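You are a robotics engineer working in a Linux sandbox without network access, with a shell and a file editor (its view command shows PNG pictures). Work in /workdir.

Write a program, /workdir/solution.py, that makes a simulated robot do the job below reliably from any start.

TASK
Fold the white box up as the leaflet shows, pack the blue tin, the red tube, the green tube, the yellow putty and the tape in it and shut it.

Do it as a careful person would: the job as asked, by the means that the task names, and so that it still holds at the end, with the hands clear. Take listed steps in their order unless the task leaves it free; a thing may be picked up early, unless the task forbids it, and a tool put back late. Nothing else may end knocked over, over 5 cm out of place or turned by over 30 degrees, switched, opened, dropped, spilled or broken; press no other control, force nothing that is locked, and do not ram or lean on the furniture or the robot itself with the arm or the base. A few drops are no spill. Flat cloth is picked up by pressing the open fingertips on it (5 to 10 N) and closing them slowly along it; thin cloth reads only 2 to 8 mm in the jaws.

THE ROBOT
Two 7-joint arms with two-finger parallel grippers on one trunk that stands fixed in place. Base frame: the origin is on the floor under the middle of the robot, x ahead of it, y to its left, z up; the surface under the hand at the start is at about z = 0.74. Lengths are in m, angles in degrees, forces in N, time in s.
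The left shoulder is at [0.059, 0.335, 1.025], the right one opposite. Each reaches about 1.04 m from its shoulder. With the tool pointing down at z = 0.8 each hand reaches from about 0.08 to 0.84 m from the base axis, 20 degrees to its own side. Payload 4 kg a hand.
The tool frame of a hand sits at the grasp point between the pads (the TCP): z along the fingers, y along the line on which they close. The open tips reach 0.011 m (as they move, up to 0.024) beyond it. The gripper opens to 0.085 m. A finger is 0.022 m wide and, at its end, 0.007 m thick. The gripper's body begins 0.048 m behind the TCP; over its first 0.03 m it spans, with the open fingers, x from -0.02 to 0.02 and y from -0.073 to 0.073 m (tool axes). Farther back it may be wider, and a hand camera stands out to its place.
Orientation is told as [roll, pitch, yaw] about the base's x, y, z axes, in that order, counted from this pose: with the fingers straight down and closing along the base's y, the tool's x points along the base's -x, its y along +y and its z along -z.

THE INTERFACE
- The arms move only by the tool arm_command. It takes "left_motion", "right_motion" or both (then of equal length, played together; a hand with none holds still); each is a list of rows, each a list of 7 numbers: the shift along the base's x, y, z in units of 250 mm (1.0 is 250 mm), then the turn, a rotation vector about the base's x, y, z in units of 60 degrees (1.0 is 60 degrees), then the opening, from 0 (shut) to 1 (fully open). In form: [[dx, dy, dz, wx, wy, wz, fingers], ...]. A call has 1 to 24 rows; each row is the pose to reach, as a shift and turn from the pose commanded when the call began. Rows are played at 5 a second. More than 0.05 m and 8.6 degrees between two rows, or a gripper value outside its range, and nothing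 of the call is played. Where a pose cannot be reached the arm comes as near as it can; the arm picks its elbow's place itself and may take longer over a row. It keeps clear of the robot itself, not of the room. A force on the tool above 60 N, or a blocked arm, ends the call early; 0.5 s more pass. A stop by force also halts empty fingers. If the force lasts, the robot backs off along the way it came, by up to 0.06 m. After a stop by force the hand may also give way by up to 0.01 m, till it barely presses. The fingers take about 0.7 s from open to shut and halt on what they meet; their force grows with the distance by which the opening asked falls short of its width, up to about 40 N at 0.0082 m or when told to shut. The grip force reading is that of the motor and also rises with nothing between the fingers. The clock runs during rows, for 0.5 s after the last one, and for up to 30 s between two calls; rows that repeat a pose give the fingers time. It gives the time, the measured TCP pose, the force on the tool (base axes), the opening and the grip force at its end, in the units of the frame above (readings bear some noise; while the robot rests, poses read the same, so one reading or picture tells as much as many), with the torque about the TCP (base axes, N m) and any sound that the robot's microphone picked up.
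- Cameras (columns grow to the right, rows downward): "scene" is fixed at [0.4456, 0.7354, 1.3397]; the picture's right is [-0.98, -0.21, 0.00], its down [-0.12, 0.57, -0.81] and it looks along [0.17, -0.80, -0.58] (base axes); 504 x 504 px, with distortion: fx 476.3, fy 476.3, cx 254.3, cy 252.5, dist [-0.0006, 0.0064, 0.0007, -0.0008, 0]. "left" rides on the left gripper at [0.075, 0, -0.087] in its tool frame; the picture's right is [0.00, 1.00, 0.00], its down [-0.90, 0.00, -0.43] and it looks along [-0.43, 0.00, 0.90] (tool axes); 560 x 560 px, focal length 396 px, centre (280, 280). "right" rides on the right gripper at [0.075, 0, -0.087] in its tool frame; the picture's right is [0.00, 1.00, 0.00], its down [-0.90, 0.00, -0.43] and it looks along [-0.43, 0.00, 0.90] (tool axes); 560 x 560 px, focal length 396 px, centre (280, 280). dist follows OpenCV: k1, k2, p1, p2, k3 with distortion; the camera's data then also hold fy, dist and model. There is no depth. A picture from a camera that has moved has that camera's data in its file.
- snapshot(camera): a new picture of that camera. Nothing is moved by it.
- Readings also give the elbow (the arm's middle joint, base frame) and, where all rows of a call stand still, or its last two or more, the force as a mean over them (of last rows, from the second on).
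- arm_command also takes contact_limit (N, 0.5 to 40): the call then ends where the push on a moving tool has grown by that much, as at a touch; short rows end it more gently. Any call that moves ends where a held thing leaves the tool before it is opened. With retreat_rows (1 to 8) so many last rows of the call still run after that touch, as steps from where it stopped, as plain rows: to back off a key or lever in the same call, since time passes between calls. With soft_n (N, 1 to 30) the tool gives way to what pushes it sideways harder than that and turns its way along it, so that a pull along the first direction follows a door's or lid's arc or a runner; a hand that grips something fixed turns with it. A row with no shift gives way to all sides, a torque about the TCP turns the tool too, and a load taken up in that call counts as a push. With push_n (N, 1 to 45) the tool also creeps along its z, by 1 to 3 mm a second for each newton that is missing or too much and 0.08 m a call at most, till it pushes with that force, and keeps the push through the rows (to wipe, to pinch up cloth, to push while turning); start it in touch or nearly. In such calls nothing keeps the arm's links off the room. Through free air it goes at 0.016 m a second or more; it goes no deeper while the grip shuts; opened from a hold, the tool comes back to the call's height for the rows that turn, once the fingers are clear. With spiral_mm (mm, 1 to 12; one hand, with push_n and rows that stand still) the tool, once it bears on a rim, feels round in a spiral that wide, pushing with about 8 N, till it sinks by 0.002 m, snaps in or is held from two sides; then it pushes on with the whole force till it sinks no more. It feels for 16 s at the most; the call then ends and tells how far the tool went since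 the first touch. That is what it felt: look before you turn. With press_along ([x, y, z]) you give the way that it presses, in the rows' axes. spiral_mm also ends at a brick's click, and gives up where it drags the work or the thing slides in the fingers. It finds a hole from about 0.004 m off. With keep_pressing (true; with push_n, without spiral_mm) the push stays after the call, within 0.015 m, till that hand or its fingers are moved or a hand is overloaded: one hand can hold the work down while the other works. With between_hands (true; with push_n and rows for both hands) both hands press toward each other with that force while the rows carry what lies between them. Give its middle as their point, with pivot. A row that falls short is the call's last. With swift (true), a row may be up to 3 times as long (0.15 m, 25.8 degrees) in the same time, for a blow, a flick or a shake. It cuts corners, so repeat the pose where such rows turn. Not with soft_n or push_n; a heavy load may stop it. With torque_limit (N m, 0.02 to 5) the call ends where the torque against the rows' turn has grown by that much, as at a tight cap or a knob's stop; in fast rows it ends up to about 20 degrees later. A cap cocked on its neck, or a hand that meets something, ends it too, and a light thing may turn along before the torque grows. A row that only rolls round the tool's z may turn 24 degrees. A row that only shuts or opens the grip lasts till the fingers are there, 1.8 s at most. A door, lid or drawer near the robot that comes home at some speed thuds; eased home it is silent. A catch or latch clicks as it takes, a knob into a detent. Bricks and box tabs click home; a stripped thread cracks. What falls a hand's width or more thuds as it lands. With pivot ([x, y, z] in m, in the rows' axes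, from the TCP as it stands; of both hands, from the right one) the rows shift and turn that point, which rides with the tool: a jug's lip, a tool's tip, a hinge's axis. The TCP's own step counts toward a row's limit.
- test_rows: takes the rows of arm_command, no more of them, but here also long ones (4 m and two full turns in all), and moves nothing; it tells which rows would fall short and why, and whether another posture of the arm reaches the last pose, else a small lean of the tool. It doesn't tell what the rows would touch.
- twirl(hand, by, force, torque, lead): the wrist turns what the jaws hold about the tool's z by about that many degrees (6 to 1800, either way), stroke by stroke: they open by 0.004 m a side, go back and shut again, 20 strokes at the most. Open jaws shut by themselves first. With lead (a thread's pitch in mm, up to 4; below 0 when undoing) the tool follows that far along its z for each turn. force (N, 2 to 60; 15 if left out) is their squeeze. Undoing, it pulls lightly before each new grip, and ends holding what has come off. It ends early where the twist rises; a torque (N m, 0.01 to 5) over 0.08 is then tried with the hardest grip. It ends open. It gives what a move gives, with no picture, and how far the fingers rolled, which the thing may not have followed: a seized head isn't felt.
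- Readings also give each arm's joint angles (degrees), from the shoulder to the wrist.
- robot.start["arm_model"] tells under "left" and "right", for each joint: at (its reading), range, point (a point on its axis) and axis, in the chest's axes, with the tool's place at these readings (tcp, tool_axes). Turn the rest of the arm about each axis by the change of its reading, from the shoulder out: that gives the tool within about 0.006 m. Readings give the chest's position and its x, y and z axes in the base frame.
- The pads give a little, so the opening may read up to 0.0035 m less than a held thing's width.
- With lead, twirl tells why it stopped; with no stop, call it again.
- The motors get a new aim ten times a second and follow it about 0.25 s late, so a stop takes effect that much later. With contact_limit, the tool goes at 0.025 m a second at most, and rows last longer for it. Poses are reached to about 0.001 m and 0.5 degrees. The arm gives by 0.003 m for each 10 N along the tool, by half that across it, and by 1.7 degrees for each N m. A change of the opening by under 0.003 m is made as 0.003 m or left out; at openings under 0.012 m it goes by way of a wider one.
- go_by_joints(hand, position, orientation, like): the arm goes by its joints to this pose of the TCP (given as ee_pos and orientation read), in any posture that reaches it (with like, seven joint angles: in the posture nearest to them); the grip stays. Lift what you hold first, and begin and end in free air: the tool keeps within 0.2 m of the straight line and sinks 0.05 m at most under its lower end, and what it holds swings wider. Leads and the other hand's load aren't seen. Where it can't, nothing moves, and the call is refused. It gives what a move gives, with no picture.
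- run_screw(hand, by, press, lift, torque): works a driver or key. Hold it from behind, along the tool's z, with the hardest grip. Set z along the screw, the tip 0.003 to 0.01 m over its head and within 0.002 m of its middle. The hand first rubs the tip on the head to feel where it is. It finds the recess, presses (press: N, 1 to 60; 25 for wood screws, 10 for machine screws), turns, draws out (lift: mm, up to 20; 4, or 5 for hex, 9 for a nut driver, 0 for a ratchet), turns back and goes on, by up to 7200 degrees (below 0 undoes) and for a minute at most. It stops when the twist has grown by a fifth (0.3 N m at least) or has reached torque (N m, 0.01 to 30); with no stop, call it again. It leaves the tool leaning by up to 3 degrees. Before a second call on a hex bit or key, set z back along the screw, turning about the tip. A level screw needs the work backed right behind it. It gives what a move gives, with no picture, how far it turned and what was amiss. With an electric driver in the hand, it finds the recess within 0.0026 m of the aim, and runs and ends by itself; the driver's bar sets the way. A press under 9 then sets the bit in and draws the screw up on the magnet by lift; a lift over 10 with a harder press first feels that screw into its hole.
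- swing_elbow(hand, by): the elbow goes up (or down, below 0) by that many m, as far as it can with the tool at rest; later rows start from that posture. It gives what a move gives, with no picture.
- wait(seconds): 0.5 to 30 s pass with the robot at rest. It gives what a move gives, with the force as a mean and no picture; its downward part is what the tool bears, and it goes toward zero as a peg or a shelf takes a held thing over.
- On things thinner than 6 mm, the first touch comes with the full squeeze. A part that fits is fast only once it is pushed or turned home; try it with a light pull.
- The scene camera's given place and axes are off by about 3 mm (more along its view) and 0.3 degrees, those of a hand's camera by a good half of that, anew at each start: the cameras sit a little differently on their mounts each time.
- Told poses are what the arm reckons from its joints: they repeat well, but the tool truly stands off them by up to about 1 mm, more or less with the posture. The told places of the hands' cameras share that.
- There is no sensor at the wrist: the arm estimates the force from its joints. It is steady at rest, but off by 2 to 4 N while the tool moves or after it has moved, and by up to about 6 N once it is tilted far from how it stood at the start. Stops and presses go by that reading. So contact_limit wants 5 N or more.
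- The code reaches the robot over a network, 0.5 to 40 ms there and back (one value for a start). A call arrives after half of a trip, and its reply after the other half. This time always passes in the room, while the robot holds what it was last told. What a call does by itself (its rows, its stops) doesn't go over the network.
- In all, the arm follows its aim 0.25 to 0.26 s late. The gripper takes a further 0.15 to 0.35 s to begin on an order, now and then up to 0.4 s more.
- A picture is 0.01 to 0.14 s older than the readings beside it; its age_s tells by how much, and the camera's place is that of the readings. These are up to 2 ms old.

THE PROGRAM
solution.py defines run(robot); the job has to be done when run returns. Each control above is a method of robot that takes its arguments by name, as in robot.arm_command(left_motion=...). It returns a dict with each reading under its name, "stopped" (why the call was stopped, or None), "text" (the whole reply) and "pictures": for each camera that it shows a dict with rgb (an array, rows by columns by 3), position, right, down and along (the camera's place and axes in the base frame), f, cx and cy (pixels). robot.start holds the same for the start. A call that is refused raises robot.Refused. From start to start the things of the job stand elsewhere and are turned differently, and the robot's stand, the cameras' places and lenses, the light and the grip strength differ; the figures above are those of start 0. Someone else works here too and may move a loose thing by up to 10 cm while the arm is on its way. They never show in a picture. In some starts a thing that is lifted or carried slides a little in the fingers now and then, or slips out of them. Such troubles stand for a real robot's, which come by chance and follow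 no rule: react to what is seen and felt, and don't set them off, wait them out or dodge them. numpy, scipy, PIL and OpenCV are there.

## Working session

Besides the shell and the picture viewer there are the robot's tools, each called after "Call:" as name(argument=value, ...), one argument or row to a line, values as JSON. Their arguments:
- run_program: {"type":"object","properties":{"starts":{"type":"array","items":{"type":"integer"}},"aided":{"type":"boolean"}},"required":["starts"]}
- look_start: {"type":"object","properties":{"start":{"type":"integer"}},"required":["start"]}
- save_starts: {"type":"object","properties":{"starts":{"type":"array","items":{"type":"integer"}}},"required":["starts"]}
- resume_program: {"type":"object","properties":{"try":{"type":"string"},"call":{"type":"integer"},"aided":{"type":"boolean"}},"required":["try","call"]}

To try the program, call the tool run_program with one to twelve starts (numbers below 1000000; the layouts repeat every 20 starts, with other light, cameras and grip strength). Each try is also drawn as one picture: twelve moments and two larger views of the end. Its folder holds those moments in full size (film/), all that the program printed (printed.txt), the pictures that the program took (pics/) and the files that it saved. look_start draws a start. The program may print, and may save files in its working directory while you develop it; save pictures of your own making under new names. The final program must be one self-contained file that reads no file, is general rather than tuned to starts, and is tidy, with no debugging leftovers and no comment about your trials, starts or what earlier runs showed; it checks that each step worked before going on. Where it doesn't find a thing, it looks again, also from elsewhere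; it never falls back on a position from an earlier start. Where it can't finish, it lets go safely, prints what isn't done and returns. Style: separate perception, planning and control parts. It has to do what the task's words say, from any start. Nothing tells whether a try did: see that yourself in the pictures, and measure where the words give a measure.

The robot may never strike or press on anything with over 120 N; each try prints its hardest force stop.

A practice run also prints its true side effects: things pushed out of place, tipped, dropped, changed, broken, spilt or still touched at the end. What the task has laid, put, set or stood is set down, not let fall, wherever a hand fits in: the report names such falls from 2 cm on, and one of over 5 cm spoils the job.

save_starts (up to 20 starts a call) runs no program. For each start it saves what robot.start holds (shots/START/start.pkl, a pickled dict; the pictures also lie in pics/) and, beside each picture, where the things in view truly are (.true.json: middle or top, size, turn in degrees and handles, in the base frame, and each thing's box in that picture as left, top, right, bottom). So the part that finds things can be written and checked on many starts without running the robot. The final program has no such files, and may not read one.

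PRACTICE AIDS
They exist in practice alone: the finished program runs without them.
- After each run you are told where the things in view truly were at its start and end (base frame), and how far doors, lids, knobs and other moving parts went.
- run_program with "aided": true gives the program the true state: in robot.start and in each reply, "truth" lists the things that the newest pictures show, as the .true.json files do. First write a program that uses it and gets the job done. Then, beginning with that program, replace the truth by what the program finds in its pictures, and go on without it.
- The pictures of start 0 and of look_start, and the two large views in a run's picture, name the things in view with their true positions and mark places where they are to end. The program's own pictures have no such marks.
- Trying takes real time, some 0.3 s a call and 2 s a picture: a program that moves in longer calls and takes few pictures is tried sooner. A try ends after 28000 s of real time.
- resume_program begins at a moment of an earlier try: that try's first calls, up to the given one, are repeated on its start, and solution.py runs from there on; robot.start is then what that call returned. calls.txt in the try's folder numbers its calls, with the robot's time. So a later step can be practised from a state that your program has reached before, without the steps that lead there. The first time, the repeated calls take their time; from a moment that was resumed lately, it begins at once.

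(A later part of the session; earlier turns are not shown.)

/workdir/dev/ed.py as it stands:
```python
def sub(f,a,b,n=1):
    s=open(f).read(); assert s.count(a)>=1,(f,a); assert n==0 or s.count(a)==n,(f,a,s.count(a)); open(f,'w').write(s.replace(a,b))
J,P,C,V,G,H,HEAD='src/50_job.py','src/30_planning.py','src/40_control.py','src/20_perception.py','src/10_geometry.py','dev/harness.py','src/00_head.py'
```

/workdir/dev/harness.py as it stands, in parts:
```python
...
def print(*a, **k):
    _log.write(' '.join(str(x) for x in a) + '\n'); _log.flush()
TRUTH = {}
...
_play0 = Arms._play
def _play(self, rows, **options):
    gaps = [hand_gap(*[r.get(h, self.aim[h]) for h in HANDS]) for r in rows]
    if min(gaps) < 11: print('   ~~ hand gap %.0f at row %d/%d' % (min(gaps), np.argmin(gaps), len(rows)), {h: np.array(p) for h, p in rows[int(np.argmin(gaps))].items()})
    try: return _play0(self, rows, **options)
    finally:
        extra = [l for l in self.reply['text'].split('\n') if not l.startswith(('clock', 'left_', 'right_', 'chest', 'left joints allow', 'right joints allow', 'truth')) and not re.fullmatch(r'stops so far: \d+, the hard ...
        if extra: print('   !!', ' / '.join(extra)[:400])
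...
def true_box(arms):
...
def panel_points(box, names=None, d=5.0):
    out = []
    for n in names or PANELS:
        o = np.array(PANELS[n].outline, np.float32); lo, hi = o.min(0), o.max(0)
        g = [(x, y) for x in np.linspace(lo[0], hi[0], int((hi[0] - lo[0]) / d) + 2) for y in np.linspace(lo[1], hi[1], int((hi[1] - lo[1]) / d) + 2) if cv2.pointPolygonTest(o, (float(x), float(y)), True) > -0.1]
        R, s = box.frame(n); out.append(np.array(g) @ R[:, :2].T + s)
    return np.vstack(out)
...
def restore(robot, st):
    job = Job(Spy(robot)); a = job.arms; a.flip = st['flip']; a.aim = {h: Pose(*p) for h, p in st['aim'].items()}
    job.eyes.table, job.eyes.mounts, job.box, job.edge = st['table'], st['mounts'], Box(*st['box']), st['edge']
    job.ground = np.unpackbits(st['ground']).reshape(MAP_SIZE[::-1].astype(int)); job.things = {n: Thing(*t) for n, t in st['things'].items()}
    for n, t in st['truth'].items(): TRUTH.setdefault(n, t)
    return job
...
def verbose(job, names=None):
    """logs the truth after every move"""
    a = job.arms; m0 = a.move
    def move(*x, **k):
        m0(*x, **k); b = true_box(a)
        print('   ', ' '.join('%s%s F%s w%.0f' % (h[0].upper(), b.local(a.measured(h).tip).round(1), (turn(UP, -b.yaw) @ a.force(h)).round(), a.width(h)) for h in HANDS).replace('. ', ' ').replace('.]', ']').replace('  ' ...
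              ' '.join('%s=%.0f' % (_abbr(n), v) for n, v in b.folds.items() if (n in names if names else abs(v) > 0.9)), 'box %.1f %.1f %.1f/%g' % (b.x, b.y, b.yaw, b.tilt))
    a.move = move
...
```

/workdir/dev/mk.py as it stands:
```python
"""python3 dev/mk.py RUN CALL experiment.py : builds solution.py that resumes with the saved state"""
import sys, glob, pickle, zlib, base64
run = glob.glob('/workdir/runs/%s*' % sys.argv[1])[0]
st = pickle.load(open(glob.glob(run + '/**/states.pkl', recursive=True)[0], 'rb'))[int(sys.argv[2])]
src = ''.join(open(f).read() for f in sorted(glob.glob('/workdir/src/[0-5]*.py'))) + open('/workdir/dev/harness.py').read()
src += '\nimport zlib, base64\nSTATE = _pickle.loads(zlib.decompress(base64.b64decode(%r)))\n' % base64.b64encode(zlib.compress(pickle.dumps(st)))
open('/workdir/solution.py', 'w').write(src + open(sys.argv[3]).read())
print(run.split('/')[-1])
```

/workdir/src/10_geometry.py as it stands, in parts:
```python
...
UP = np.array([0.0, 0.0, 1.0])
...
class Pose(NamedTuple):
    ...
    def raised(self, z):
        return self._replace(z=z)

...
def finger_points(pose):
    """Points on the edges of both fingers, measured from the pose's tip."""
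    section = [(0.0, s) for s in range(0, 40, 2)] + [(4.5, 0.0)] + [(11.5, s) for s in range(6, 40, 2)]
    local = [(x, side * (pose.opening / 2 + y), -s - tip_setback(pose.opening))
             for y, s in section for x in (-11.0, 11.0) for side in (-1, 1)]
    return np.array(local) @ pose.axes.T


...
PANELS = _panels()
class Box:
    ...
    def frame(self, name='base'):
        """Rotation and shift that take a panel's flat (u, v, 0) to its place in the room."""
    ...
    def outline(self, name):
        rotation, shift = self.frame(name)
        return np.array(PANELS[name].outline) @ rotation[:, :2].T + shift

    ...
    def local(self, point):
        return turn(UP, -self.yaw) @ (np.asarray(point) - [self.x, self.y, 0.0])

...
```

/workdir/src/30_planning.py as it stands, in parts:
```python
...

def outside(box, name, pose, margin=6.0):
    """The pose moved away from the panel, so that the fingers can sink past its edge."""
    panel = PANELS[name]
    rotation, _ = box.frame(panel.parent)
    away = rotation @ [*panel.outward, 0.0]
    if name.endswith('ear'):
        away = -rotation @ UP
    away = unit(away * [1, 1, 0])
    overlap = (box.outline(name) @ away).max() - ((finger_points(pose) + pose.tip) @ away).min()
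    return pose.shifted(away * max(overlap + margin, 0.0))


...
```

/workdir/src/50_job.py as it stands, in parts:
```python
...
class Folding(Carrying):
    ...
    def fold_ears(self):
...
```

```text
truly, at the start (base frame, m): white box middle [0.505, 0.094, 0.741], turned 133.0 degrees; blue tin middle [0.373, 0.259, 0.749], turned 163.0 degrees; white box inside top [0.504, 0.093, 0.742], turned 133.0 degrees; red tube middle [0.537, 0.378, 0.748], turned -18.0 degrees; green tube middle [0.508, -0.3, 0.748], turned 15.0 degrees; yellow putty middle [0.692, -0.234, 0.748], turned 8.0 degrees; tape middle [0.41, -0.211, 0.749], turned 95.0 degrees; white box right front ear middle [0.508, 0.241, 0.741], turned to -0.0 degrees (shut 90.0, open 0.0); white box front wall middle [0.578, 0.162, 0.741], turned to -0.0 degrees (shut 90.0, open 0.0); white box right side middle [0.433, 0.172, 0.741], turned to 0.0 degrees (shut 90.0, open 0.0); white box wall top middle [0.598, 0.181, 0.741], turned to -0.0 degrees (shut 90.0, open 0.0); white box inner wall middle [0.618, 0.199, 0.741], turned to -0.0 degrees (shut 90.0, open 0.0); white box right back ear middle [0.361, 0.104, 0.741], turned to 0.0 degrees (shut 90.0, open 0.0); white box left front ear middle [0.651, 0.087, 0.741], turned to -0.0 degrees (shut 90.0, open 0.0); white box back wall middle [0.432, 0.026, 0.741], turned to -0.0 degrees (shut 90.0, open 0.0); white box left side middle [0.577, 0.017, 0.741], turned to -0.0 degrees (shut 90.0, open 0.0)
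truly, at the end (base frame, m): white box inside top [0.41, 0.086, 0.742], turned -180.0 degrees; white box lid middle [0.41, 0.081, 0.79], turned to 92.1 degrees (shut 90.0, open 0.0); white box wall top middle [0.41, 0.161, 0.79], turned to 86.6 degrees (shut 90.0, open 0.0); white box lid flap middle [0.41, 0.153, 0.771], turned to 87.5 degrees (shut 90.0, open 0.0); white box right lid wing middle [0.332, 0.085, 0.772], turned to 88.8 degrees (shut 90.0, open 0.0); white box left lid wing middle [0.488, 0.085, 0.772], turned to 87.8 degrees (shut 90.0, open 0.0); white box inner wall middle [0.41, 0.157, 0.766], turned to 92.5 degrees (shut 90.0, open 0.0); white box front wall middle [0.41, 0.164, 0.766], turned to 89.4 degrees (shut 90.0, open 0.0); white box left side middle [0.491, 0.088, 0.766], turned to 89.6 degrees (shut 90.0, open 0.0); white box right side middle [0.328, 0.088, 0.766], turned to 89.1 degrees (shut 90.0, open 0.0); white box back wall middle [0.41, 0.011, 0.766], turned to 87.4 degrees (shut 90.0, open 0.0); white box left back ear middle [0.465, 0.015, 0.765], turned to 89.4 degrees (shut 90.0, open 0.0); easel upright middle [0.477, -0.415, 0.748], turned -90.0 degrees
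truly, parts that move: white box right front ear turns from 90 (shut) to 0 (open) degrees: -0 at the start, -14.9 to 143 on the way, 89.6 at the end; white box front wall turns from 90 (shut) to 0 (open) degrees: -0 at the start, -2.5 to 90.8 on the way, 89.4 at the end; white box right side turns from 90 (shut) to 0 (open) degrees: 0 at the start, 0 to 143 on the way, 89.1 at the end; white box wall top turns from 90 (shut) to 0 (open) degrees: -0 at the start, -4 to 89.1 on the way, 86.6 at the end; white box inner wall turns from 90 (shut) to 0 (open) degrees: -0 at the start, -0 to 122.8 on the way, 92.5 at the end; white box right back ear turns from 90 (shut) to 0 (open) degrees: 0 at the start, -14.9 to 151.3 on the way, 89.4 at the end; white box left front ear turns from 90 (shut) to 0 (open) degrees: -0 at the start, -14.3 to 141 on the way, 89.6 at the end; white box back wall turns from 90 (shut) to 0 (open) degrees: -0 at the start, -1.8 to 90.5 on the way, 87.4 at the end

start 135: the program ran to its end; ended at 972 s after 502 calls; force stops 0; side effects: none; picture: runs/055_start135/film.png
truly, at the start (base frame, m): white box middle [0.675, 0.008, 0.741], turned 143.0 degrees; blue tin middle [0.672, 0.226, 0.749], turned 132.0 degrees; white box inside top [0.674, 0.007, 0.742], turned 143.0 degrees; red tube middle [0.556, 0.215, 0.748], turned -19.0 degrees; green tube middle [0.544, -0.317, 0.748], turned 8.0 degrees; yellow putty middle [0.646, -0.398, 0.748], turned -97.0 degrees; tape middle [0.739, -0.224, 0.749], turned -85.0 degrees; white box right side middle [0.591, 0.072, 0.741], turned to -0.0 degrees (shut 90.0, open 0.0); white box right front ear middle [0.652, 0.153, 0.741], turned to -0.0 degrees (shut 90.0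, open 0.0); white box right back ear middle [0.531, -0.007, 0.741], turned to 0.0 degrees (shut 90.0, open 0.0); white box lid flap middle [0.502, -0.22, 0.741], turned to 0.0 degrees (shut 90.0, open 0.0); white box front wall middle [0.735, 0.088, 0.741], turned to -0.0 degrees (shut 90.0, open 0.0); white box wall top middle [0.752, 0.11, 0.741], turned to -0.0 degrees (shut 90.0, open 0.0); white box back wall middle [0.615, -0.071, 0.741], turned to -0.0 degrees (shut 90.0, open 0.0); frame thumb nut middle [0.598, 0.38, 0.746], turned -90.0 degrees; white box right lid wing middle [0.479, -0.092, 0.741], turned to 0.0 degrees (shut 90.0, open 0.0)
truly, at the end (base frame, m): white box middle [0.485, 0.001, 0.741], turned -158.0 degrees; blue tin middle [0.672, 0.256, 0.749], turned -180.0 degrees; white box inside top [0.486, -0.001, 0.743], turned -158.0 degrees; red tube middle [0.671, -0.297, 0.748], turned -1.0 degrees; green tube middle [0.54, -0.357, 0.748], turned 0.0 degrees; yellow putty middle [0.646, -0.398, 0.748], turned -97.0 degrees; tape middle [0.739, -0.224, 0.749], turned -85.0 degrees; white box right front ear middle [0.404, 0.048, 0.771], turned to 86.8 degrees (shut 90.0, open 0.0); white box left back ear middle [0.59, -0.044, 0.776], turned to 73.6 degrees (shut 90.0, open 0.0); white box right side middle [0.405, -0.031, 0.765], turned to 77.6 degrees (shut 90.0, open 0.0); white box right back ear middle [0.456, -0.091, 0.77], turned to 85.8 degrees (shut 90.0, open 0.0); white box lid middle [0.557, -0.181, 0.741], turned to -0.0 degrees (shut 90.0, open 0.0); white box left lid wing middle [0.646, -0.15, 0.749], turned to 22.8 degrees (shut 90.0, open 0.0); white box left side middle [0.577, 0.037, 0.758], turned to 43.2 degrees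 (shut 90.0, open 0.0); white box back wall middle [0.522, -0.092, 0.741], turned to 0.0 degrees (shut 90.0, open 0.0); white box front wall middle [0.449, 0.094, 0.741], turned to 0.2 degrees (shut 90.0, open 0.0)
truly, parts that move: white box right side turns from 90 (shut) to 0 (open) degrees: -0 at the start, -0 to 141.7 on the way, 77.6 at the end; white box right front ear turns from 90 (shut) to 0 (open) degrees: -0 at the start, -12.4 to 146.4 on the way, 86.8 at the end; white box right back ear turns from 90 (shut) to 0 (open) degrees: 0 at the start, -12.4 to 144.2 on the way, 85.8 at the end; white box lid flap turns from 90 (shut) to 0 (open) degrees: 0 at the start, 0 to 54 on the way, 16.4 at the end; white box front wall turns from 90 (shut) to 0 (open) degrees: -0 at the start, -1.8 to 3.9 on the way, 0.2 at the end; white box wall top turns from 90 (shut) to 0 (open) degrees: -0 at the start, -3.1 to 14.2 on the way, -0.8 at the end; white box back wall turns from 90 (shut) to 0 (open) degrees: -0 at the start, -1.8 to 1.8 on the way, 0 at the end; white box right lid wing turns from 90 (shut) to 0 (open) degrees: 0 at the start, 0 to 60.8 on the way, 32.8 at the end

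start 137: the program ran to its end; ended at 1200 s after 673 calls; force stops 0; side effects: none; picture: runs/055_start137/film.png
truly, at the start (base frame, m): white box middle [0.536, 0.029, 0.741], turned -163.0 degrees; blue tin middle [0.723, 0.296, 0.749], turned 109.0 degrees; white box inside top [0.537, 0.028, 0.742], turned -163.0 degrees; red tube middle [0.552, 0.289, 0.748], turned -3.0 degrees; green tube middle [0.56, -0.368, 0.748], turned 8.0 degrees; yellow putty middle [0.75, -0.231, 0.748], turned 96.0 degrees; tape middle [0.772, -0.11, 0.749], turned -129.0 degrees; white box right lid wing middle [0.501, -0.189, 0.741], turned to 0.0 degrees (shut 90.0, open 0.0); white box lid middle [0.592, -0.158, 0.741], turned to 0.0 degrees (shut 90.0, open 0.0); white box right back ear middle [0.464, -0.096, 0.741], turned to 0.0 degrees (shut 90.0, open 0.0); white box lid flap middle [0.618, -0.245, 0.741], turned to 0.0 degrees (shut 90.0, open 0.0); white box back wall middle [0.565, -0.067, 0.741], turned to -0.0 degrees (shut 90.0, open 0.0); white box left lid wing middle [0.685, -0.134, 0.741], turned to 0.0 degrees (shut 90.0, open 0.0); white box right side middle [0.435, -0.001, 0.741], turned to -0.0 degrees (shut 90.0, open 0.0); white box inner wall middle [0.493, 0.177, 0.741], turned to -0.0 degrees (shut 90.0, open 0.0); white box left back ear middle [0.666, -0.036, 0.741], turned to 0.0 degrees (shut 90.0, open 0.0)
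truly, at the end (base frame, m): white box inside top [0.461, 0.087, 0.742], turned -179.0 degrees; white box lid middle [0.461, 0.082, 0.79], turned to 92.2 degrees (shut 90.0, open 0.0); white box wall top middle [0.46, 0.161, 0.79], turned to 87.8 degrees (shut 90.0, open 0.0); white box lid flap middle [0.46, 0.154, 0.771], turned to 87.4 degrees (shut 90.0, open 0.0); white box inner wall middle [0.46, 0.158, 0.766], turned to 91.3 degrees (shut 90.0, open 0.0); white box right lid wing middle [0.383, 0.084, 0.771], turned to 88.8 degrees (shut 90.0, open 0.0); white box left lid wing middle [0.539, 0.087, 0.772], turned to 87.8 degrees (shut 90.0, open 0.0); white box front wall middle [0.46, 0.164, 0.766], turned to 89.4 degrees (shut 90.0, open 0.0); white box left front ear middle [0.512, 0.162, 0.766], turned to 89.6 degrees (shut 90.0, open 0.0); white box right side middle [0.379, 0.087, 0.766], turned to 89.1 degrees (shut 90.0, open 0.0); white box left side middle [0.542, 0.09, 0.766], turned to 89.6 degrees (shut 90.0, open 0.0); white box back wall middle [0.462, 0.012, 0.766], turned to 87.4 degrees (shut 90.0, open 0.0); white box left back ear middle [0.517, 0.016, 0.766], turned to 89.4 degrees (shut 90.0, open 0.0); frame thumb nut middle [0.548, 0.43, 0.746], turned -90.0 degrees
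truly, parts that move: white box right lid wing turns from 90 (shut) to 0 (open) degrees: 0 at the start, 0 to 149 on the way, 88.8 at the end; white box lid turns from 90 (shut) to 0 (open) degrees: 0 at the start, -1 to 92.2 on the way, 92.2 at the end; white box right back ear turns from 90 (shut) to 0 (open) degrees: 0 at the start, -14.2 to 152.7 on the way, 89.4 at the end; white box lid flap turns from 90 (shut) to 0 (open) degrees: 0 at the start, 0 to 108 on the way, 87.4 at the end; white box back wall turns from 90 (shut) to 0 (open) degrees: -0 at the start, -2.1 to 90.5 on the way, 87.4 at the end; white box left lid wing turns from 90 (shut) to 0 (open) degrees: 0 at the start, 0 to 145.5 on the way, 87.8 at the end; white box right side turns from 90 (shut) to 0 (open) degrees: -0 at the start, -0 to 142.6 on the way, 89.1 at the end; white box inner wall turns from 90 (shut) to 0 (open) degrees: -0 at the start, -0 to 123.4 on the way, 91.3 at the end
```

```bash
cd /workdir; python3 dev/sum.py
```

```text
######## 055_start120
survey flip 1.0 box [666.6  48.  142.8] err [-0.3 -0.6 -0. ] edge 398.9 [l_wing 29] c gR c (92,10,179.3/0) (93,11,179.1/0) [l_far_side 92] . [l_flap 118] . . [l_inner_wall 161] .
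[sides 187] . [ears 230] . NS=82 NFE=84 NBE=83 FS=81 FFE=83 FBE=82 [roll_front 283] !left . [tuck_front 314] CLICK+CLICK . FRONT=89 TOP=85(90) INNER=94 NS=89 NFE=90 FS=89 FFE=90 [shift_tray 353] (108,86,179.7/0)
[back 366] . BACK~62(35) NBE=91 FBE=90 [lid_flaps 422] . BACK~32 FLAP=53 NW=90 FW=87
[blue 458] c bL c [red 474] c rL c [green 491] c gR c [yellow 509] c yR !left
  TROUBLE in pack : stopped in row 5 (right hand): the held thing left the tool call 521 {'left': ([508.9, 469.6, 169.1, 180. , -0.1, 0.1, 85. ]), 'right': ([ 664.3, -299.8, 31.6, -132.4, 0.1, 0.4, 20. ])}
 . [yellow 534] c yR cx4 [tape 561] c tR !left
  TROUBLE in pack : stopped in row 15 (right hand): the held thing left the tool call 572 {'left': ([509.1, 470. , 169.9, 179.8, -0. , -0.2, 85. ]), 'right': ([ 662.5, -12.9, 31.4, -169.9, 0.1, 0.1, 34. ])}
 . [tape 585] cx4 c tR c
[check_packing 618] . [shut_lid 625] (115,87,181.9/0) e[-2.4 -0.7 -0.1] TOP=81(90) BACK~87 LID=92 FLAP=87
  The box is folded, packed and shut.
 [end 652 real 689 cpu 43]
######## 055_start122
survey flip -1.0 box [391.8  35.1 180.7] err [ 0.3 -1.4  0. ] edge 249.1 [l_wing 28] c rR c (92,30,180.2/0) (92,30,180.1/0) [l_far_side 90] . [l_flap 115] . [l_inner_wall 140] . .
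[sides 184] . [ears 225] . NS=82 NFE=85 NBE=83 FS=82 FFE=84 FBE=81 [roll_front 277] . [tuck_front 306] CLICK+CLICK . FRONT=89 TOP=90 INNER=89 NS=89 NFE=90 FS=89 FFE=90 [shift_tray 344] (128,85,180.2/0)
[back 357] . BACK~61(35) NBE=90 FBE=89 [lid_flaps 411] . BACK~32 FLAP=53 NW=88 FW=86
[blue 447] c bR c [red 464] c rR c [green 482] c gL c [yellow 499] cx2 yL c z11 err -3.8 -0.1 4 [tape 520] c tL c
[check_packing 537] . [shut_lid 544] (130,85,180.1/0) BACK~87 LID=92 FLAP=87
  The box is folded, packed and shut.
 [end 571 real 624 cpu 39]
######## 055_start123
survey flip 1.0 box [568.  -62.3 189.3] err [ 0.8  0.  -0.4] edge 398.6 [l_wing 34] c rL c c gR c (102,-15,183.3/0) (91,11,180.3/0) (91,11,180.3/0) [l_far_side 133] . [l_flap 159] . . [l_inner_wall 203] .
[sides 229] . [ears 272] . NS=81 NFE=84 NBE=83 FS=81 FFE=84 FBE=82 [roll_front 325] !left . [tuck_front 356] CLICK+CLICK . FRONT=89 TOP=86 INNER=93 NS=89 NFE=90 FS=89 FFE=90 [shift_tray 395] (106,84,180.5/0)
[back 408] . e[0.9 2.7 -0.6] BACK~62(35) NBE=92 FBE=90 [lid_flaps 464] . BACK~33 FLAP=56 NW=88 FW=87
[blue 500] c bL c [red 517] c rL c [green 534] c gR c [yellow 552] cx2 yR[0, -7] c c yR cx2 [tape 594] c tR c
[check_packing 611] . [shut_lid 618]
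  SHORT {'FLAP': 60}
 (111,86,181.0/0) BACK~88 LID=93 FLAP=86(60)
  The box is folded, packed and shut.
 [end 645 real 674 cpu 47]
######## 055_start126
survey flip 1.0 box [415.   98.1 190.1] err [ 0.1 -0.3  0.1] edge 298.7 [l_wing 28] c rL c c gR c (91,17,179.5/0) (91,17,179.3/0) [l_far_side 106] . [l_flap 132] . [l_inner_wall 157] . .
[sides 199] . [ears 242]
  LOOKED 6 times
  SHORT {'NS': 86, 'FS': 86, 'NFE': -6, 'FFE': -6, 'NBE': -6, 'FBE': -6}
  look BAD the box is not to be seen true 93 16 184.1/0 err [19.9 -0. -4.1] NS~83 NFE=81(-6) NBE=83(-6) FS~40(86) FFE=-3 FBE=82(-6) t=652
  LOOKED 6 times
  SHORT {'NS': 86, 'FS': 86, 'NFE': -6, 'FFE': -6, 'NBE': -6, 'FBE': -6}
  look BAD the box is not to be seen true 93 16 184.1/0 err [19.9 -0. -4.1] NS~83 NFE=81(-6) NBE=83(-6) FS~40(86) FFE=-3 FBE=82(-6) t=747
  Stopped: the box is not to be seen. Not done: fold the ears in, raise the front wall, tuck the front wall in, move the tray, fold the back wall, fold the wings and the flap, pack the blue tin, pack the red tube, pack the green tube, pack the yellow putty, pack
 [end 435 real 455 cpu 42]
######## 055_start129
survey flip 1.0 box [435.3  38.6 181.1] err [-0.4 -1.8 -0.2] edge 248.5 [l_wing 28] c rL c c gR c (95,26,181.2/0) (95,26,181.3/0) [l_far_side 108] . [l_flap 133] . . [l_inner_wall 175] .
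[sides 200] . [ears 241] . NS=81 NFE=85 NBE=83 FS=81 FFE=84 FBE=82 [roll_front 292] . e[-2.5 0.3 0.6] [tuck_front 321] CLICK+CLICK . FRONT=89 TOP=92 INNER=88 NS=90 NFE=90 FS=90 FFE=90 [shift_tray 359] (129,85,180.1/0)
[back 372] . BACK~61(35) NBE=90 FBE=90 [lid_flaps 426] . BACK~32 FLAP=54 NW=88 FW=85
[blue 462] c bL c [red 479] c rL c [green 496] c gR c [yellow 514] c yR cx2 [tape 535] c tR c
[check_packing 552] . [shut_lid 559] (131,90,180.0/0) BACK~88 LID=93 FLAP=87
  The box is folded, packed and shut.
 [end 586 real 644 cpu 40]
######## 055_start130
survey flip 1.0 box [415.2  78.2 144.5] err [-0.1 -0.  -0. ] edge 249.1 [l_wing 29] c gR c (104,19,179.1/0) (93,19,179.6/0) (93,19,179.6/0) [l_far_side 110] . [l_flap 135] . [l_inner_wall 160] . .
[sides 204] . [ears 245] . NS=82 NFE=84 NBE=82 FS=82 FFE=84 FBE=82 [roll_front 296] !left . [tuck_front 326]
  TROUBLE in tuck_front : the inner wall did not go down call 339 {'left': ([383.2, 93.4, 20.4, 181.5, 22. , 0.6, 7. ]), 'right': ([ 343.8, -10.6, -4.1, -178.5, 5.8, -32.9, 0. ])}
  SHORT {'FRONT': 50, 'TOP': 24, 'INNER': 67, 'FS': 83, 'NFE': 83, 'FFE': 83}
 . [tuck_front 353] CLICK+CLICK . FRONT=89 TOP=89 INNER=90 NS=89 NFE=90 FS=89 FFE=90 [shift_tray 391] (129,85,180.4/0)
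[back 404] . BACK~35 NBE=89 FBE=90 [lid_flaps 457] . BACK~32 FLAP=54 NW=88 FW=85
[blue 493] c bL c [red 509] c rL c [green 526] c gR c [yellow 544] cx2 yR c z11 err -2.6 -1.2 -3 [tape 566] c tR c
[check_packing 584] . [shut_lid 591] (131,88,181.9/0) BACK=87 LID=92 FLAP=87
  The box is folded, packed and shut.
 [end 618 real 671 cpu 42]
######## 055_start131
survey flip 1.0 box [557.   -8.  178.6] err [ 0.2 -0.6  0. ] edge 349.4 [l_wing 28] c rL c (92,8,179.8/0) (93,8,179.9/0) [l_far_side 91] . [l_flap 116] . . [l_inner_wall 160] .
[sides 185] . . [ears 247] . NS=82 NFE=85 NBE=83 FS=82 FFE=82 FBE=83 [roll_front 299] !left . [tuck_front 330] CLICK+CLICK . FRONT=89 TOP=89 INNER=90 NS=89 NFE=90 FS=89 FFE=90 [shift_tray 368] (107,86,180.2/0)
[back 381] . BACK~62(35) NBE=91 FBE=91 [lid_flaps 435] . BACK~32 FLAP=55 NW=90 FW=87
[blue 471] c bL c [red 487] c rL c [green 504] c gR c [yellow 522] c yR !left
  TROUBLE in pack : stopped in row 15 (right hand): the held thing left the tool call 534 {'left': ([459.8, 469.7, 169.7, 180.2, -0. , 0.2, 85. ]), 'right': ([ 610.4, -205.9, 34. , -134.7, 0.2, 0.4, 20. ])}
 . [yellow 547] cx4 c yR cx2 [tape 584] c tR c
[check_packing 601] . [shut_lid 608] (111,87,180.7/0) BACK=87 LID=92 FLAP=88
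  The box is folded, packed and shut.
 [end 635 real 673 cpu 42]
######## 055_start132
survey flip 1.0 box [611.2  -1.4 150.1] err [-0.4 -1.6  0.1] edge 399.1 [l_wing 29] c rL c (92,-0,179.3/0) (93,0,179.3/0) [l_far_side 92] . [l_flap 118] . . [l_inner_wall 162] .
[sides 187] . [ears 230] . NS=81 NFE=85 NBE=82 FS=81 FFE=83 FBE=81 [roll_front 283] !left . [tuck_front 314] !left CLICK+CLICK . FRONT=89 TOP=86 INNER=93 NS=89 NFE=90 FS=89 FFE=90 [shift_tray 354] (108,86,179.9/0)
[back 367] . BACK~62(35) NBE=92 FBE=89 [lid_flaps 423] . BACK~32 FLAP=54 NW=88 FW=87
[blue 459] c bL c [red 475] c rL c [green 492] c gR c [yellow 510] c yR cx2 [tape 531] c tR[0, 7] c c tR
  TROUBLE in pack : the tape is not in the jaws call 557 {'left': ([509.1, 470. , 170. , 180. , 0. , 0. , 85. ]), 'right': ([ 708.6, -186.2, 2. , -150. , 0. , 0. , 34. ])}
 . [tape 570] c c tR[0, 7] c c tR c
[check_packing 611] . [shut_lid 618] (113,88,182.0/0) BACK~88 LID=92 FLAP=88
  The box is folded, packed and shut.
 [end 645 real 665 cpu 42]
######## 055_start133
survey flip 1.0 box [551.   40.2 183.2] err [ 0.2 -0.5 -0.1] edge 398.4 [l_wing 28] c rL c c gR c (93,29,180.0/0) (93,30,180.1/0) [l_far_side 109] . [l_flap 135] . [l_inner_wall 160] . .
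[sides 204] . [ears 247] . NS=81 NFE=84 NBE=84 FS=81 FFE=83 FBE=82 [roll_front 300] !left . [tuck_front 331] !left CLICK+CLICK . FRONT=89 TOP=86 INNER=94 NS=89 NFE=90 FS=89 FFE=90 [shift_tray 371] (107,84,180.0/0)
[back 384] . BACK~62(35) NBE=92 FBE=90 [lid_flaps 440] . BACK~32 FLAP=54 NW=87 FW=85
[blue 476] c bL c z11 err -0.4 2.8 0 [red 493] c rL c [green 510] c gR c [yellow 528] cx2 yR c z11 err -3.4 -0.7 -5 [tape 550] c tR !left
  TROUBLE in pack : stopped in row 11 (right hand): the held thing left the tool call 562 {'left': ([507.8, 470. , 170.3, 180.1, 0.1, 0. , 85. ]), 'right': ([ 661. , -340.1, 32.3, -158.6, 0. , 0.2, 34. ])}
 . [tape 575] c c tR c
[check_packing 599] . [shut_lid 606] (114,86,181.7/0) BACK~87 LID=92 FLAP=88
  The box is folded, packed and shut.
 [end 633 real 659 cpu 42]
######## 055_start134
survey flip 1.0 box [505.   94.4 133. ] err [-0.  -0.2  0.2] edge 299.2 [l_wing 29] c bL c c gR c c tR c (131,35,167.7/0) (95,16,180.5/0) (95,16,180.4/0) [l_far_side 141] . [l_flap 167] . . [l_inner_wall 209] .
[sides 234] . [ears 275] . NS=82 NFE=84 NBE=83 FS=81 FFE=83 FBE=83 [roll_front 326] !left . [tuck_front 357] !left CLICK+CLICK . FRONT=89 TOP=89 INNER=90 NS=89 NFE=90 FS=89 FFE=90 [shift_tray 396] (107,85,179.8/0)
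[back 409] . BACK~61(35) NBE=90 FBE=90 [lid_flaps 462] . BACK~32 FLAP=54 NW=89 FW=86
[blue 498] c bL c [red 514] c rL c [green 531] c gR c [yellow 549] c yR c [tape 567] c tR
  TROUBLE in pack : the tape is not in the jaws call 577 {'left': ([409.2, 470. , 170. , 180. , 0. , 0. , 85. ]), 'right': ([ 465.6, -355.6, 2. , -150. , 0. , 0. , 34. ])}
 . [tape 590] c c tR c
[check_packing 614] . [shut_lid 621] (111,88,180.1/0) BACK~87 LID=92 FLAP=88
  The box is folded, packed and shut.
 [end 648 real 696 cpu 43]
######## 055_start135
survey flip 1.0 box [674.9   8.2 142.9] err [-1.6 -0.9  0. ] edge 397.3 [l_wing 29] c bL c c rR[-9, -7] c c gR c . . [l_far_side 128] . [l_flap 154] . [l_inner_wall 179] . .
[sides 222] . [ears 265]
  SHORT {'NFE': 1, 'FFE': -6}
 . NS=80 NFE=-1 NBE=83 FS=46(83) FFE=-4 FBE=81 [ears 318]
  LOOKED 6 times
  SHORT {'NFE': 1, 'FFE': -6}
  look BAD the box is not to be seen true 86 1 201.2/0 err [ 0.2 -0.6 -1.2] NS=80 NFE=87(1) NBE=86 FS~44(83) FFE=-3 FBE~82 t=835
  SHORT {'FFE': -6}
 . FS=44(83) [ears 450]
  SHORT {'FFE': -6}
 . NS=78(83) NFE=87 NBE=86 FS=43(83) FFE~-3 FBE=74(83)
  Stopped: not folded far enough: far front ear. Not done: fold the ears in, raise the front wall, tuck the front wall in, move the tray, fold the back wall, fold the wings and the flap, pack the blue tin, pack the red tube, pack the green tube, pack the yellow 
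 [end 502 real 578 cpu 40]
######## 055_start137
survey flip 1.0 box [536.4  29.2 196.6] err [ 0.1 -0.1 -0.1] edge 348.8 [l_wing 46] (93,30,179.8/0) (93,30,179.9/0) [l_far_side 92] . [l_flap 118] . [l_inner_wall 143] . .
[sides 186] . [ears 229] . NS=81 NFE=84 NBE=83 FS=81 FFE=82 FBE=82 [roll_front 282] !left . e[-2.7 0.6 0.6] [tuck_front 313] !left !left CLICK+CLICK . FRONT=89 TOP=90 INNER=89 NS=89 NFE=90 FS=89 FFE=90 [shift_tray 354] (107,85,180.1/0)
[back 367] . e[0.4 2.5 -0.3] BACK~62(35) NBE=91 FBE=90 [lid_flaps 422] . BACK~32 FLAP=55 NW=89 FW=87
[blue 458] c bL c [red 474] c rL c [green 491] c gR c [yellow 509] c yR cx2 [tape 531] c c c c c
  TROUBLE in pack : the tape does not stay where it was seen call 565 {'left': ([458.8, 470. , 170. , 180. , 0. , 0. , 85. ]), 'right': ([ 771. , -109.9, 100. , -240. , -9.9, -4.7, 85. ])}
 . [tape 577] c c c c c tR[-9, 0] c c tR c
[check_packing 639] . [shut_lid 646] (112,88,180.8/0) BACK~87 LID=92 FLAP=87
  The box is folded, packed and shut.
 [end 673 real 735 cpu 65]
```

```bash
cd /workdir; grep -A8 "== fold_sides" runs/055_start126/log.txt | cut -c1-250;  grep -A8 "== fold_sides" runs/055_start135/log.txt | cut -c1-250; cat > dev/e1.py <<'EOF'

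def run(robot):
    job = restore(robot, STATE); verbose(job, ['near side', 'far side', 'far front ear', 'near front ear', 'far back ear', 'near back ear'])
    job.fold_ears()
EOF
python3 dev/mk.py 055_start126 242 dev/e1.py
```

```text
== fold_sides call 199
  look true 95 16 180.7/0 err [ 0.1 -0.5  0.1] NS=85 NFE=-1(-6) NBE=-1(-6) FS=86 FFE=-8 FBE=-8 t=445
== fold_ears call 242
  LOOKED 6 times
  SHORT {'NS': 86, 'FS': 86, 'NFE': -6, 'FFE': -6, 'NBE': -6, 'FBE': -6}
  look BAD the box is not to be seen true 93 16 184.1/0 err [19.9 -0.  -4.1] NS~83 NFE=81(-6) NBE=83(-6) FS~40(86) FFE=-3 FBE=82(-6) t=652
  LOOKED 6 times
  SHORT {'NS': 86, 'FS': 86, 'NFE': -6, 'FFE': -6, 'NBE': -6, 'FBE': -6}
  look BAD the box is not to be seen true 93 16 184.1/0 err [19.9 -0.  -4.1] NS~83 NFE=81(-6) NBE=83(-6) FS~40(86) FFE=-3 FBE=82(-6) t=747
== fold_sides call 222
  look true 97 11 181.2/0 err [-0.5 -1.2 -0.2] NS=84 NFE=-1(-6) NBE=-1(-6) FS=86 FFE=-7 FBE=-7 t=488
== fold_ears call 265
  SHORT {'NFE': 1, 'FFE': -6}
  look true 85 0 201.0/0 err [-0.9 -0.8 -0. ] NS=80 NFE=-1 NBE=83 FS=46(83) FFE=-4 FBE=81 t=617
== fold_ears call 318
  LOOKED 6 times
  SHORT {'NFE': 1, 'FFE': -6}
  look BAD the box is not to be seen true 86 1 201.2/0 err [ 0.2 -0.6 -1.2] NS=80 NFE=87(1) NBE=86 FS~44(83) FFE=-3 FBE~82 t=835
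055_start126
```

Call:
resume_program(
  try="055_start126",
  call=242,
  aided=true,
)

```text
start 126: the program ran to its end; ended at 561 s after 44 calls; force stops 0; side effects: kit box is still touched; picture: runs/056_start126/film.png
truly, at the start (base frame, m): white box middle [0.415, 0.098, 0.741], turned -170.0 degrees; blue tin middle [0.665, 0.039, 0.749], turned -12.0 degrees; white box inside top [0.415, 0.097, 0.742], turned -170.0 degrees; red tube middle [0.377, 0.305, 0.748], turned -10.0 degrees; green tube middle [0.412, -0.294, 0.748], turned 7.0 degrees; yellow putty middle [0.747, -0.279, 0.748], turned -171.0 degrees; tape middle [0.633, -0.128, 0.749], turned -149.0 degrees; white box lid flap middle [0.465, -0.184, 0.741], turned to 0.0 degrees (shut 90.0, open 0.0); easel upright middle [0.477, -0.415, 0.748], turned -90.0 degrees; easel upright middle [0.477, -0.467, 0.748], turned -90.0 degrees; top clamp middle [0.647, -0.445, 0.749], turned -90.0 degrees; white box lid middle [0.449, -0.094, 0.741], turned to 0.0 degrees (shut 90.0, open 0.0); white box left lid wing middle [0.544, -0.081, 0.741], turned to 0.0 degrees (shut 90.0, open 0.0); white box front wall middle [0.398, 0.197, 0.741], turned to -0.0 degrees (shut 90.0, open 0.0); white box left side middle [0.519, 0.117, 0.741], turned to -0.0 degrees (shut 90.0, open 0.0); white box wall top middle [0.393, 0.223, 0.741], turned to -0.0 degrees (shut 90.0, open 0.0)
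truly, at the end (base frame, m): white box middle [0.392, 0.016, 0.741], turned -177.0 degrees; blue tin middle [0.665, 0.039, 0.749], turned -12.0 degrees; white box inside top [0.393, 0.015, 0.742], turned -177.0 degrees; red tube middle [0.382, 0.316, 0.748], turned -1.0 degrees; yellow putty middle [0.747, -0.279, 0.748], turned -171.0 degrees; tape middle [0.633, -0.128, 0.749], turned -149.0 degrees; white box back wall middle [0.398, -0.083, 0.741], turned to 0.2 degrees (shut 90.0, open 0.0); white box right back ear middle [0.339, -0.063, 0.768], turned to 83.0 degrees (shut 90.0, open 0.0); white box right front ear middle [0.332, 0.09, 0.769], turned to 81.4 degrees (shut 90.0, open 0.0); white box left back ear middle [0.479, -0.055, 0.777], turned to 82.0 degrees (shut 90.0, open 0.0); white box right side middle [0.308, 0.012, 0.765], turned to 82.6 degrees (shut 90.0, open 0.0); white box front wall middle [0.387, 0.116, 0.741], turned to 0.2 degrees (shut 90.0, open 0.0); white box left side middle [0.492, 0.022, 0.757], turned to 41.4 degrees (shut 90.0, open 0.0); white box wall top middle [0.385, 0.143, 0.741], turned to -1.1 degrees (shut 90.0, open 0.0); white box inner wall middle [0.384, 0.169, 0.748], turned to 16.7 degrees (shut 90.0, open 0.0); white box lid middle [0.404, -0.179, 0.741], turned to -0.2 degrees (shut 90.0, open 0.0)
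truly, parts that move: white box lid flap turns from 90 (shut) to 0 (open) degrees: 0 at the start, 0 to 54.4 on the way, 16.7 at the end; white box lid turns from 90 (shut) to 0 (open) degrees: 0 at the start, -1.3 to 2.7 on the way, -0.2 at the end; white box left lid wing turns from 90 (shut) to 0 (open) degrees: 0 at the start, 0 to 53 on the way, 22.6 at the end; white box front wall turns from 90 (shut) to 0 (open) degrees: -0 at the start, -1.8 to 3.9 on the way, 0.2 at the end; white box left side turns from 90 (shut) to 0 (open) degrees: -0 at the start, -0 to 144.1 on the way, 41.4 at the end; white box wall top turns from 90 (shut) to 0 (open) degrees: -0 at the start, -3.2 to 14 on the way, -1.1 at the end; white box right lid wing turns from 90 (shut) to 0 (open) degrees: 0 at the start, 0 to 62.7 on the way, 34.1 at the end; white box left front ear turns from 90 (shut) to 0 (open) degrees: -0 at the start, -19 to 7.6 on the way, -3 at the end
```

```bash
cd /workdir; cut -c1-200 $(ls -d runs/* | tail -1)/log.txt
```

```text
== fold_ears call 0
    L[ 5.4 -39.8 74.5] F[2 2 2] w0 R[-100.7 159.8 75 ] F[0 0 0] w0 NS=85 NFE=-1 NBE=-1 FS=86 FFE=-8 FBE=-8 box 393.3 16.3 180.7/0
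    L[ 5.1 -39.6 74.6] F[1 2 1] w0 R[-100.1 160.4 74.6] F[-0 1 0] w0 NS=85 NFE=-1 NBE=-1 FS=86 FFE=-8 FBE=-8 box 393.3 16.3 180.7/0
    L[ 5.2 -39.2 6.8] F[1 1 1] w0 R[-100.2 160.2 74.6] F[-0 1 0] w0 NS=85 NFE=-1 NBE=-1 FS=86 FFE=-8 FBE=-8 box 393.2 16.2 180.7/0
    L[ 5.3 -40 2.5] F[ 5 -2 21] w0 R[-99.1 160.3 74.8] F[-0 1 0] w0 NS=85 NFE=-1 NBE=-1 FS=86 FFE=-8 FBE=-8 box 393.8 16.2 180.8/0
    L[ 5.3 -40 2.5] F[ 4 -1 20] w0 R[-105.9 107.4 75.3] F[-1 0 -0] w0 NS=85 NFE=-1 NBE=-1 FS=86 FFE=-8 FBE=-8 box 393.8 16.2 180.8/0
    L[ 5.2 -39.7 2.5] F[ 4 -1 21] w0 R[-46 50.9 17.5] F[-0 2 -0] w0 NS=85 NFE=-1 NBE=-1 FS=84 FFE=-8 FBE=139 box 393.9 16.2 180.7/0
    L[ 5.1 -39.6 2.5] F[ 4 -1 21] w0 R[-50.4 100.3 17.2] F[-0 -2 -1] w0 NS=85 NFE=-1 NBE=-1 FS=81 FFE=-8 FBE=82 box 394.0 16.1 180.7/0
    L[ 5.2 -39.7 2.5] F[ 4 -1 21] w0 R[-50.6 100.1 74.7] F[-1 -1 -2] w0 NS=85 NFE=-1 NBE=-1 FS=81 FFE=-8 FBE=82 box 394.0 16.1 180.6/0
    L[ 5.2 -39.8 2.5] F[ 4 -1 21] w0 R[109 107.1 74.8] F[-1 0 -1] w0 NS=85 NFE=-1 NBE=-1 FS=81 FFE=-8 FBE=82 box 394.1 16.0 180.7/0
    L[ 4.9 -39.7 2.5] F[ 4 -1 21] w0 R[48.7 50.8 18.3] F[-1 1 -1] w0 NS=82 NFE=-1 NBE=141 FS=81 FFE=-8 FBE=82 box 394.2 16.0 180.7/0
    L[ 5 -39.7 2.5] F[ 3 -1 21] w0 R[ 52.9 100 17.4] F[-1 -3 -1] w0 NS=81 NFE=-1 NBE=83 FS=81 FFE=-8 FBE=82 box 394.3 15.9 180.7/0
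    L[ 4.9 -39.7 2.5] F[ 3 -1 21] w0 R[52.3 99.9 75.2] F[-0 -0 -1] w0 NS=81 NFE=-1 NBE=83 FS=81 FFE=-8 FBE=82 box 394.3 15.9 180.7/0
    L[ 5.6 -39.3 74.9] F[ 1 2 -1] w0 R[ 52.1 100.4 74.7] F[ 0 0 -1] w0 NS=81 NFE=-1 NBE=83 FS=81 FFE=-8 FBE=82 box 394.1 16.3 180.6/0
    L[ 1 -120.3 75.2] F[ 1 1 -2] w0 R[ 1.1 30.6 74.7] F[ 1 1 -0] w0 NS=81 NFE=-1 NBE=83 FS=81 FFE=-8 FBE=82 box 394.0 16.3 180.7/0
    L[ 1.1 -120.2 75.1] F[ 1 1 -2] w0 R[ 1 30.7 74.6] F[ 0 -0 0] w0 NS=81 NFE=-1 NBE=83 FS=81 FFE=-8 FBE=82 box 394.0 16.3 180.7/0
    L[ 1.1 -120.2 75.1] F[ 1 1 -2] w0 R[ 0.2 30.6 9 ] F[ 0 1 -1] w0 NS=81 NFE=-1 NBE=83 FS=81 FFE=-8 FBE=82 box 394.0 16.3 180.7/0
    L[ 1.5 -120.1 75.3] F[ 1 1 -2] w0 R[ 0.8 29.7 3.8] F[ 3 4 17] w0 NS=81 NFE=-1 NBE=83 FS=81 FFE=-8 FBE=82 box 394.1 16.4 180.6/0
    L[ 1.5 -119.8 75.3] F[ 1 1 -2] w0 R[ 0.8 29.8 3.7] F[ 4 5 21] w0 NS=81 NFE=-1 NBE=83 FS=81 FFE=-8 FBE=82 box 394.1 16.6 180.7/0
    L[-106.1 -112.4 74.6] F[-2 -0 -0] w0 R[ 0.8 29.8 3.7] F[ 4 5 21] w0 NS=81 NFE=-1 NBE=83 FS=81 FFE=-8 FBE=82 box 394.1 16.6 180.7/0
    L[-47 -44.3 18 ] F[-1 1 -0] w0 R[-0 28.7 3.5] F[ 4 4 21] w0 NS=81 NFE=-1 NBE=83 FS=41 FFE=-3 FBE=82 box 391.8 15.4 183.3/0
    L[-51.5 -99.9 18.4] F[2 1 0] w0 R[-0.3 28.8 3.9] F[ 3 3 20] w0 NS=81 NFE=-1 NBE=83 FS=41 FFE=-3 FBE=82 box 392.0 16.0 183.1/0
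    L[ -51.5 -100.3 75.6] F[0 2 0] w0 R[-0.3 28.8 3.9] F[ 3 3 20] w0 NS=81 NFE=-1 NBE=83 FS=41 FFE=-3 FBE=82 box 392.0 16.1 183.1/0
    L[ 103.2 -115.6 75.1] F[ 0 0 -0] w0 R[-0.4 28.9 3.9] F[ 4 3 20] w0 NS=81 NFE=-1 NBE=83 FS=41 FFE=-3 FBE=82 box 392.0 16.2 183.1/0
    L[ 40.9 -47 18.3] F[-0 1 -0] w0 R[-0.3 28.7 3.9] F[ 3 2 20] w0 NS=84 NFE=138 NBE=83 FS=41 FFE=-3 FBE=82 box 392.2 16.2 183.2/0
    L[ 40.1 -103.9 18.4] F[-0 2 2] w0 R[-0.4 28.7 3.9] F[ 3 2 20] w0 NS=83 NFE=81 NBE=83 FS=41 FFE=-3 FBE=82 box 392.3 16.4 183.3/0
    L[ 39.8 -103.6 75.9] F[ 1 2 -0] w0 R[-0.5 28.7 3.9] F[ 2 2 20] w0 NS=83 NFE=81 NBE=83 FS=41 FFE=-3 FBE=82 box 392.3 16.4 183.3/0
```

```bash
cd /workdir; python3 - <<'EOF'
exec(open('dev/ed.py').read())
sub(P, '''def outside(box, name, pose, margin=6.0):
    """The pose moved away from the panel, so that the fingers can sink past its edge."""
    panel = PANELS[name]
    rotation, _ = box.frame(panel.parent)
    away = rotation @ [*panel.outward, 0.0]
    if name.endswith('ear'):
        away = -rotation @ UP
''', '''def outside(box, name, pose):
    """The pose moved away from the panel, so that the fingers can sink past its edge."""
    panel = PANELS[name]
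    rotation, _ = box.frame(panel.parent)
    away, margin = (-rotation @ UP, 16.0) if name.endswith('ear') else (rotation @ [*panel.outward, 0.0], 8.0)
''')
sub(H, "def _play(self, rows, **options):\n", '''def dense_fingers(p):
    f = finger_points(p); a = f.reshape(-1, 2, 2, 3)
    return np.vstack([(a[:, 0] * t + a[:, 1] * (1 - t)).reshape(-1, 3) for t in np.linspace(0, 1, 7)]) + p.tip
def descent_check(self, rows):
    if 'white box' not in TRUTH or STEP[0] in ('pack', ''): return
    for h in rows[0]:
        a = self.aim[h]; n = 0
        while n < len(rows) and np.hypot(*(rows[n][h].tip - a.tip)[:2]) < 0.5 and rows[n][h].z <= (rows[n - 1][h].z if n else a.z) + 1e-6: n += 1
        if not n or a.z < 70 or a.z - rows[n - 1][h].z < 25: continue
        e = rows[n - 1][h]; b = true_box(self); F = np.vstack([dense_fingers(e.raised(z)) for z in np.arange(e.z, a.z, 8)]); T = cKDTree(F); best = (99, '')
        for name in PANELS:
            P = panel_points(b, [name], 3.0) if b.outline(name)[:, 2].max() > F[:, 2].min() + 0.5 else np.zeros((0, 3))
            P = P[P[:, 2] > F[:, 2].min() + 0.5]
            if len(P): best = min(best, (T.query(P)[0].min(), name + ('~' if name in b.stale else '')))
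        if best[0] < 6.5: print('   ~~ descent %s %s %.1f from %s' % (h[0], b.local(e.tip).round(), *best))
def _play(self, rows, **options):
    if OPT.get('descents', 1): descent_check(self, rows)
''')
EOF
grep -n -A12 "== pack tape" runs/055_start134/log.txt | cut -c1-200; grep -A30 "== pack tape" runs/055_start132/log.txt | cut -c1-200 | head -20;  grep -A30 "== pack tape" runs/055_start137/log.txt | cut -c1-200 | head -24
```

```text
63:== pack tape call 567
64-    close right tape 465 -356 66 z9 err 0.6 0.4 0 
65-    carry tape right turn 180 lean [0. 0.] gap 12 to [456.  106.3   0.3] call 574
66-  TROUBLE in pack : the tape is not in the jaws call 577 {'left': array([409.2, 470. , 170. , 180. ,   0. ,   0. ,  85. ]), 'right': array([ 465.6, -355.6,    2. , -150. ,    0. ,    0. ,   34. ])}
67-  look true 110 83 179.7/0 err [ 1.2  1.2 -0.1]  t=1062
68:== pack tape call 590
69-    close right tape 535 -347 61 z9 err -0.1 0.5 0 
70-    close right tape 535 -347 61 z9 err 0.1 0.4 0 
71-    carry tape right turn 180 lean [0. 0.] gap 12 to [457.7 104.9  -0.4] call 603
72-    width 44.3
73-    close right tape 459 107 22 z11 err -1.2 0.6 0 
74-== check_packing call 614
75-  look true 111 85 180.2/0 err [ 1.   1.5 -0.2]  t=1105
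76-== shut_lid call 621
77-  look true 111 88 180.1/0 err [-0.9 -0.2 -0.2] BACK~87 LID=92 FLAP=88 t=1155
78-The box is folded, packed and shut.
79-== end call 648 real 696 cpu 43
== pack tape call 531
    close right tape 770 -190 -126 z9 err 0.3 -0.7 0 
    carry tape right turn 180 lean [0. 7.] gap 12 to [ 709.1 -188.     0. ] call 537
    width 46.7
    close right tape 708 -186 173 z9 err 0.6 -0.3 0 
    close right tape 708 -186 173 z9 err 0.6 -0.2 0 
    carry tape right turn 180 lean [0. 0.] gap 12 to [558.1 105.5   0.7] call 554
  TROUBLE in pack : the tape is not in the jaws call 557 {'left': array([509.1, 470. , 170. , 180. ,   0. ,   0. ,  85. ]), 'right': array([ 708.6, -186.2,    2. , -150. ,    0. ,    0. ,   34. ])}
  look true 112 84 180.5/0 err [0.8 0.2 0. ]  t=1063
== pack tape call 570
    close right tape 782 -176 171 z9 err -0.2 -0.6 0 
    close right tape 782 -176 171 z9 err -0.1 -1.4 0 
    carry tape right turn 180 lean [0. 7.] gap 12 to [ 709.1 -176.     0. ] call 583
    width 46.0
    close right tape 711 -175 80 z9 err -0.1 -0.9 0 
    close right tape 711 -175 80 z9 err 0.0 -0.8 0 
    carry tape right turn 180 lean [0. 0.] gap 12 to [558.4 105.7   0.6] call 600
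    width 45.6
    close right tape 560 108 54 z11 err -1.6 -0.4 0 
== check_packing call 611
== pack tape call 531
    close right tape 772 -110 -129 z9 err -0.5 0.7 0 
    close right tape 772 -110 -129 z9 err -0.8 0.3 0 
    close right tape 772 -110 -129 z9 err -0.7 0.8 0 
    close right tape 772 -110 -129 z9 err -1.0 0.1 0 
    close right tape 772 -110 -129 z9 err -0.5 0.7 0 
  TROUBLE in pack : the tape does not stay where it was seen call 565 {'left': array([458.8, 470. , 170. , 180. ,   0. ,   0. ,  85. ]), 'right': array([ 771. , -109.9,  100. , -240. ,   -9.9,   -4.7,
  look true 111 82 179.8/0 err [0.4 1.7 0.1]  t=1058
== pack tape call 577
    close right tape 772 -110 -129 z9 err -0.9 0.0 0 
    close right tape 772 -110 -129 z9 err -0.5 0.9 0 
    close right tape 772 -110 -129 z9 err -1.0 -0.0 0 
    close right tape 772 -110 -129 z9 err -0.2 0.9 0 
    close right tape 772 -110 -129 z9 err -0.8 0.2 0 
    carry tape right turn 180 lean [-9.  0.] gap 12 to [ 694.8 -128.     0. ] call 611
    width 42.8
    close right tape 695 -128 -158 z9 err -0.2 -0.3 0 
    close right tape 695 -128 -158 z9 err -0.5 -0.6 0 
    carry tape right turn 180 lean [0. 0.] gap 12 to [507.3 104.9  -0. ] call 628
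    width 45.6
    close right tape 509 107 173 z11 err -2.2 0.4 0 
== check_packing call 639
  look true 112 85 180.9/0 err [ 0.7  1.8 -0.5]  t=1150
== shut_lid call 646
```

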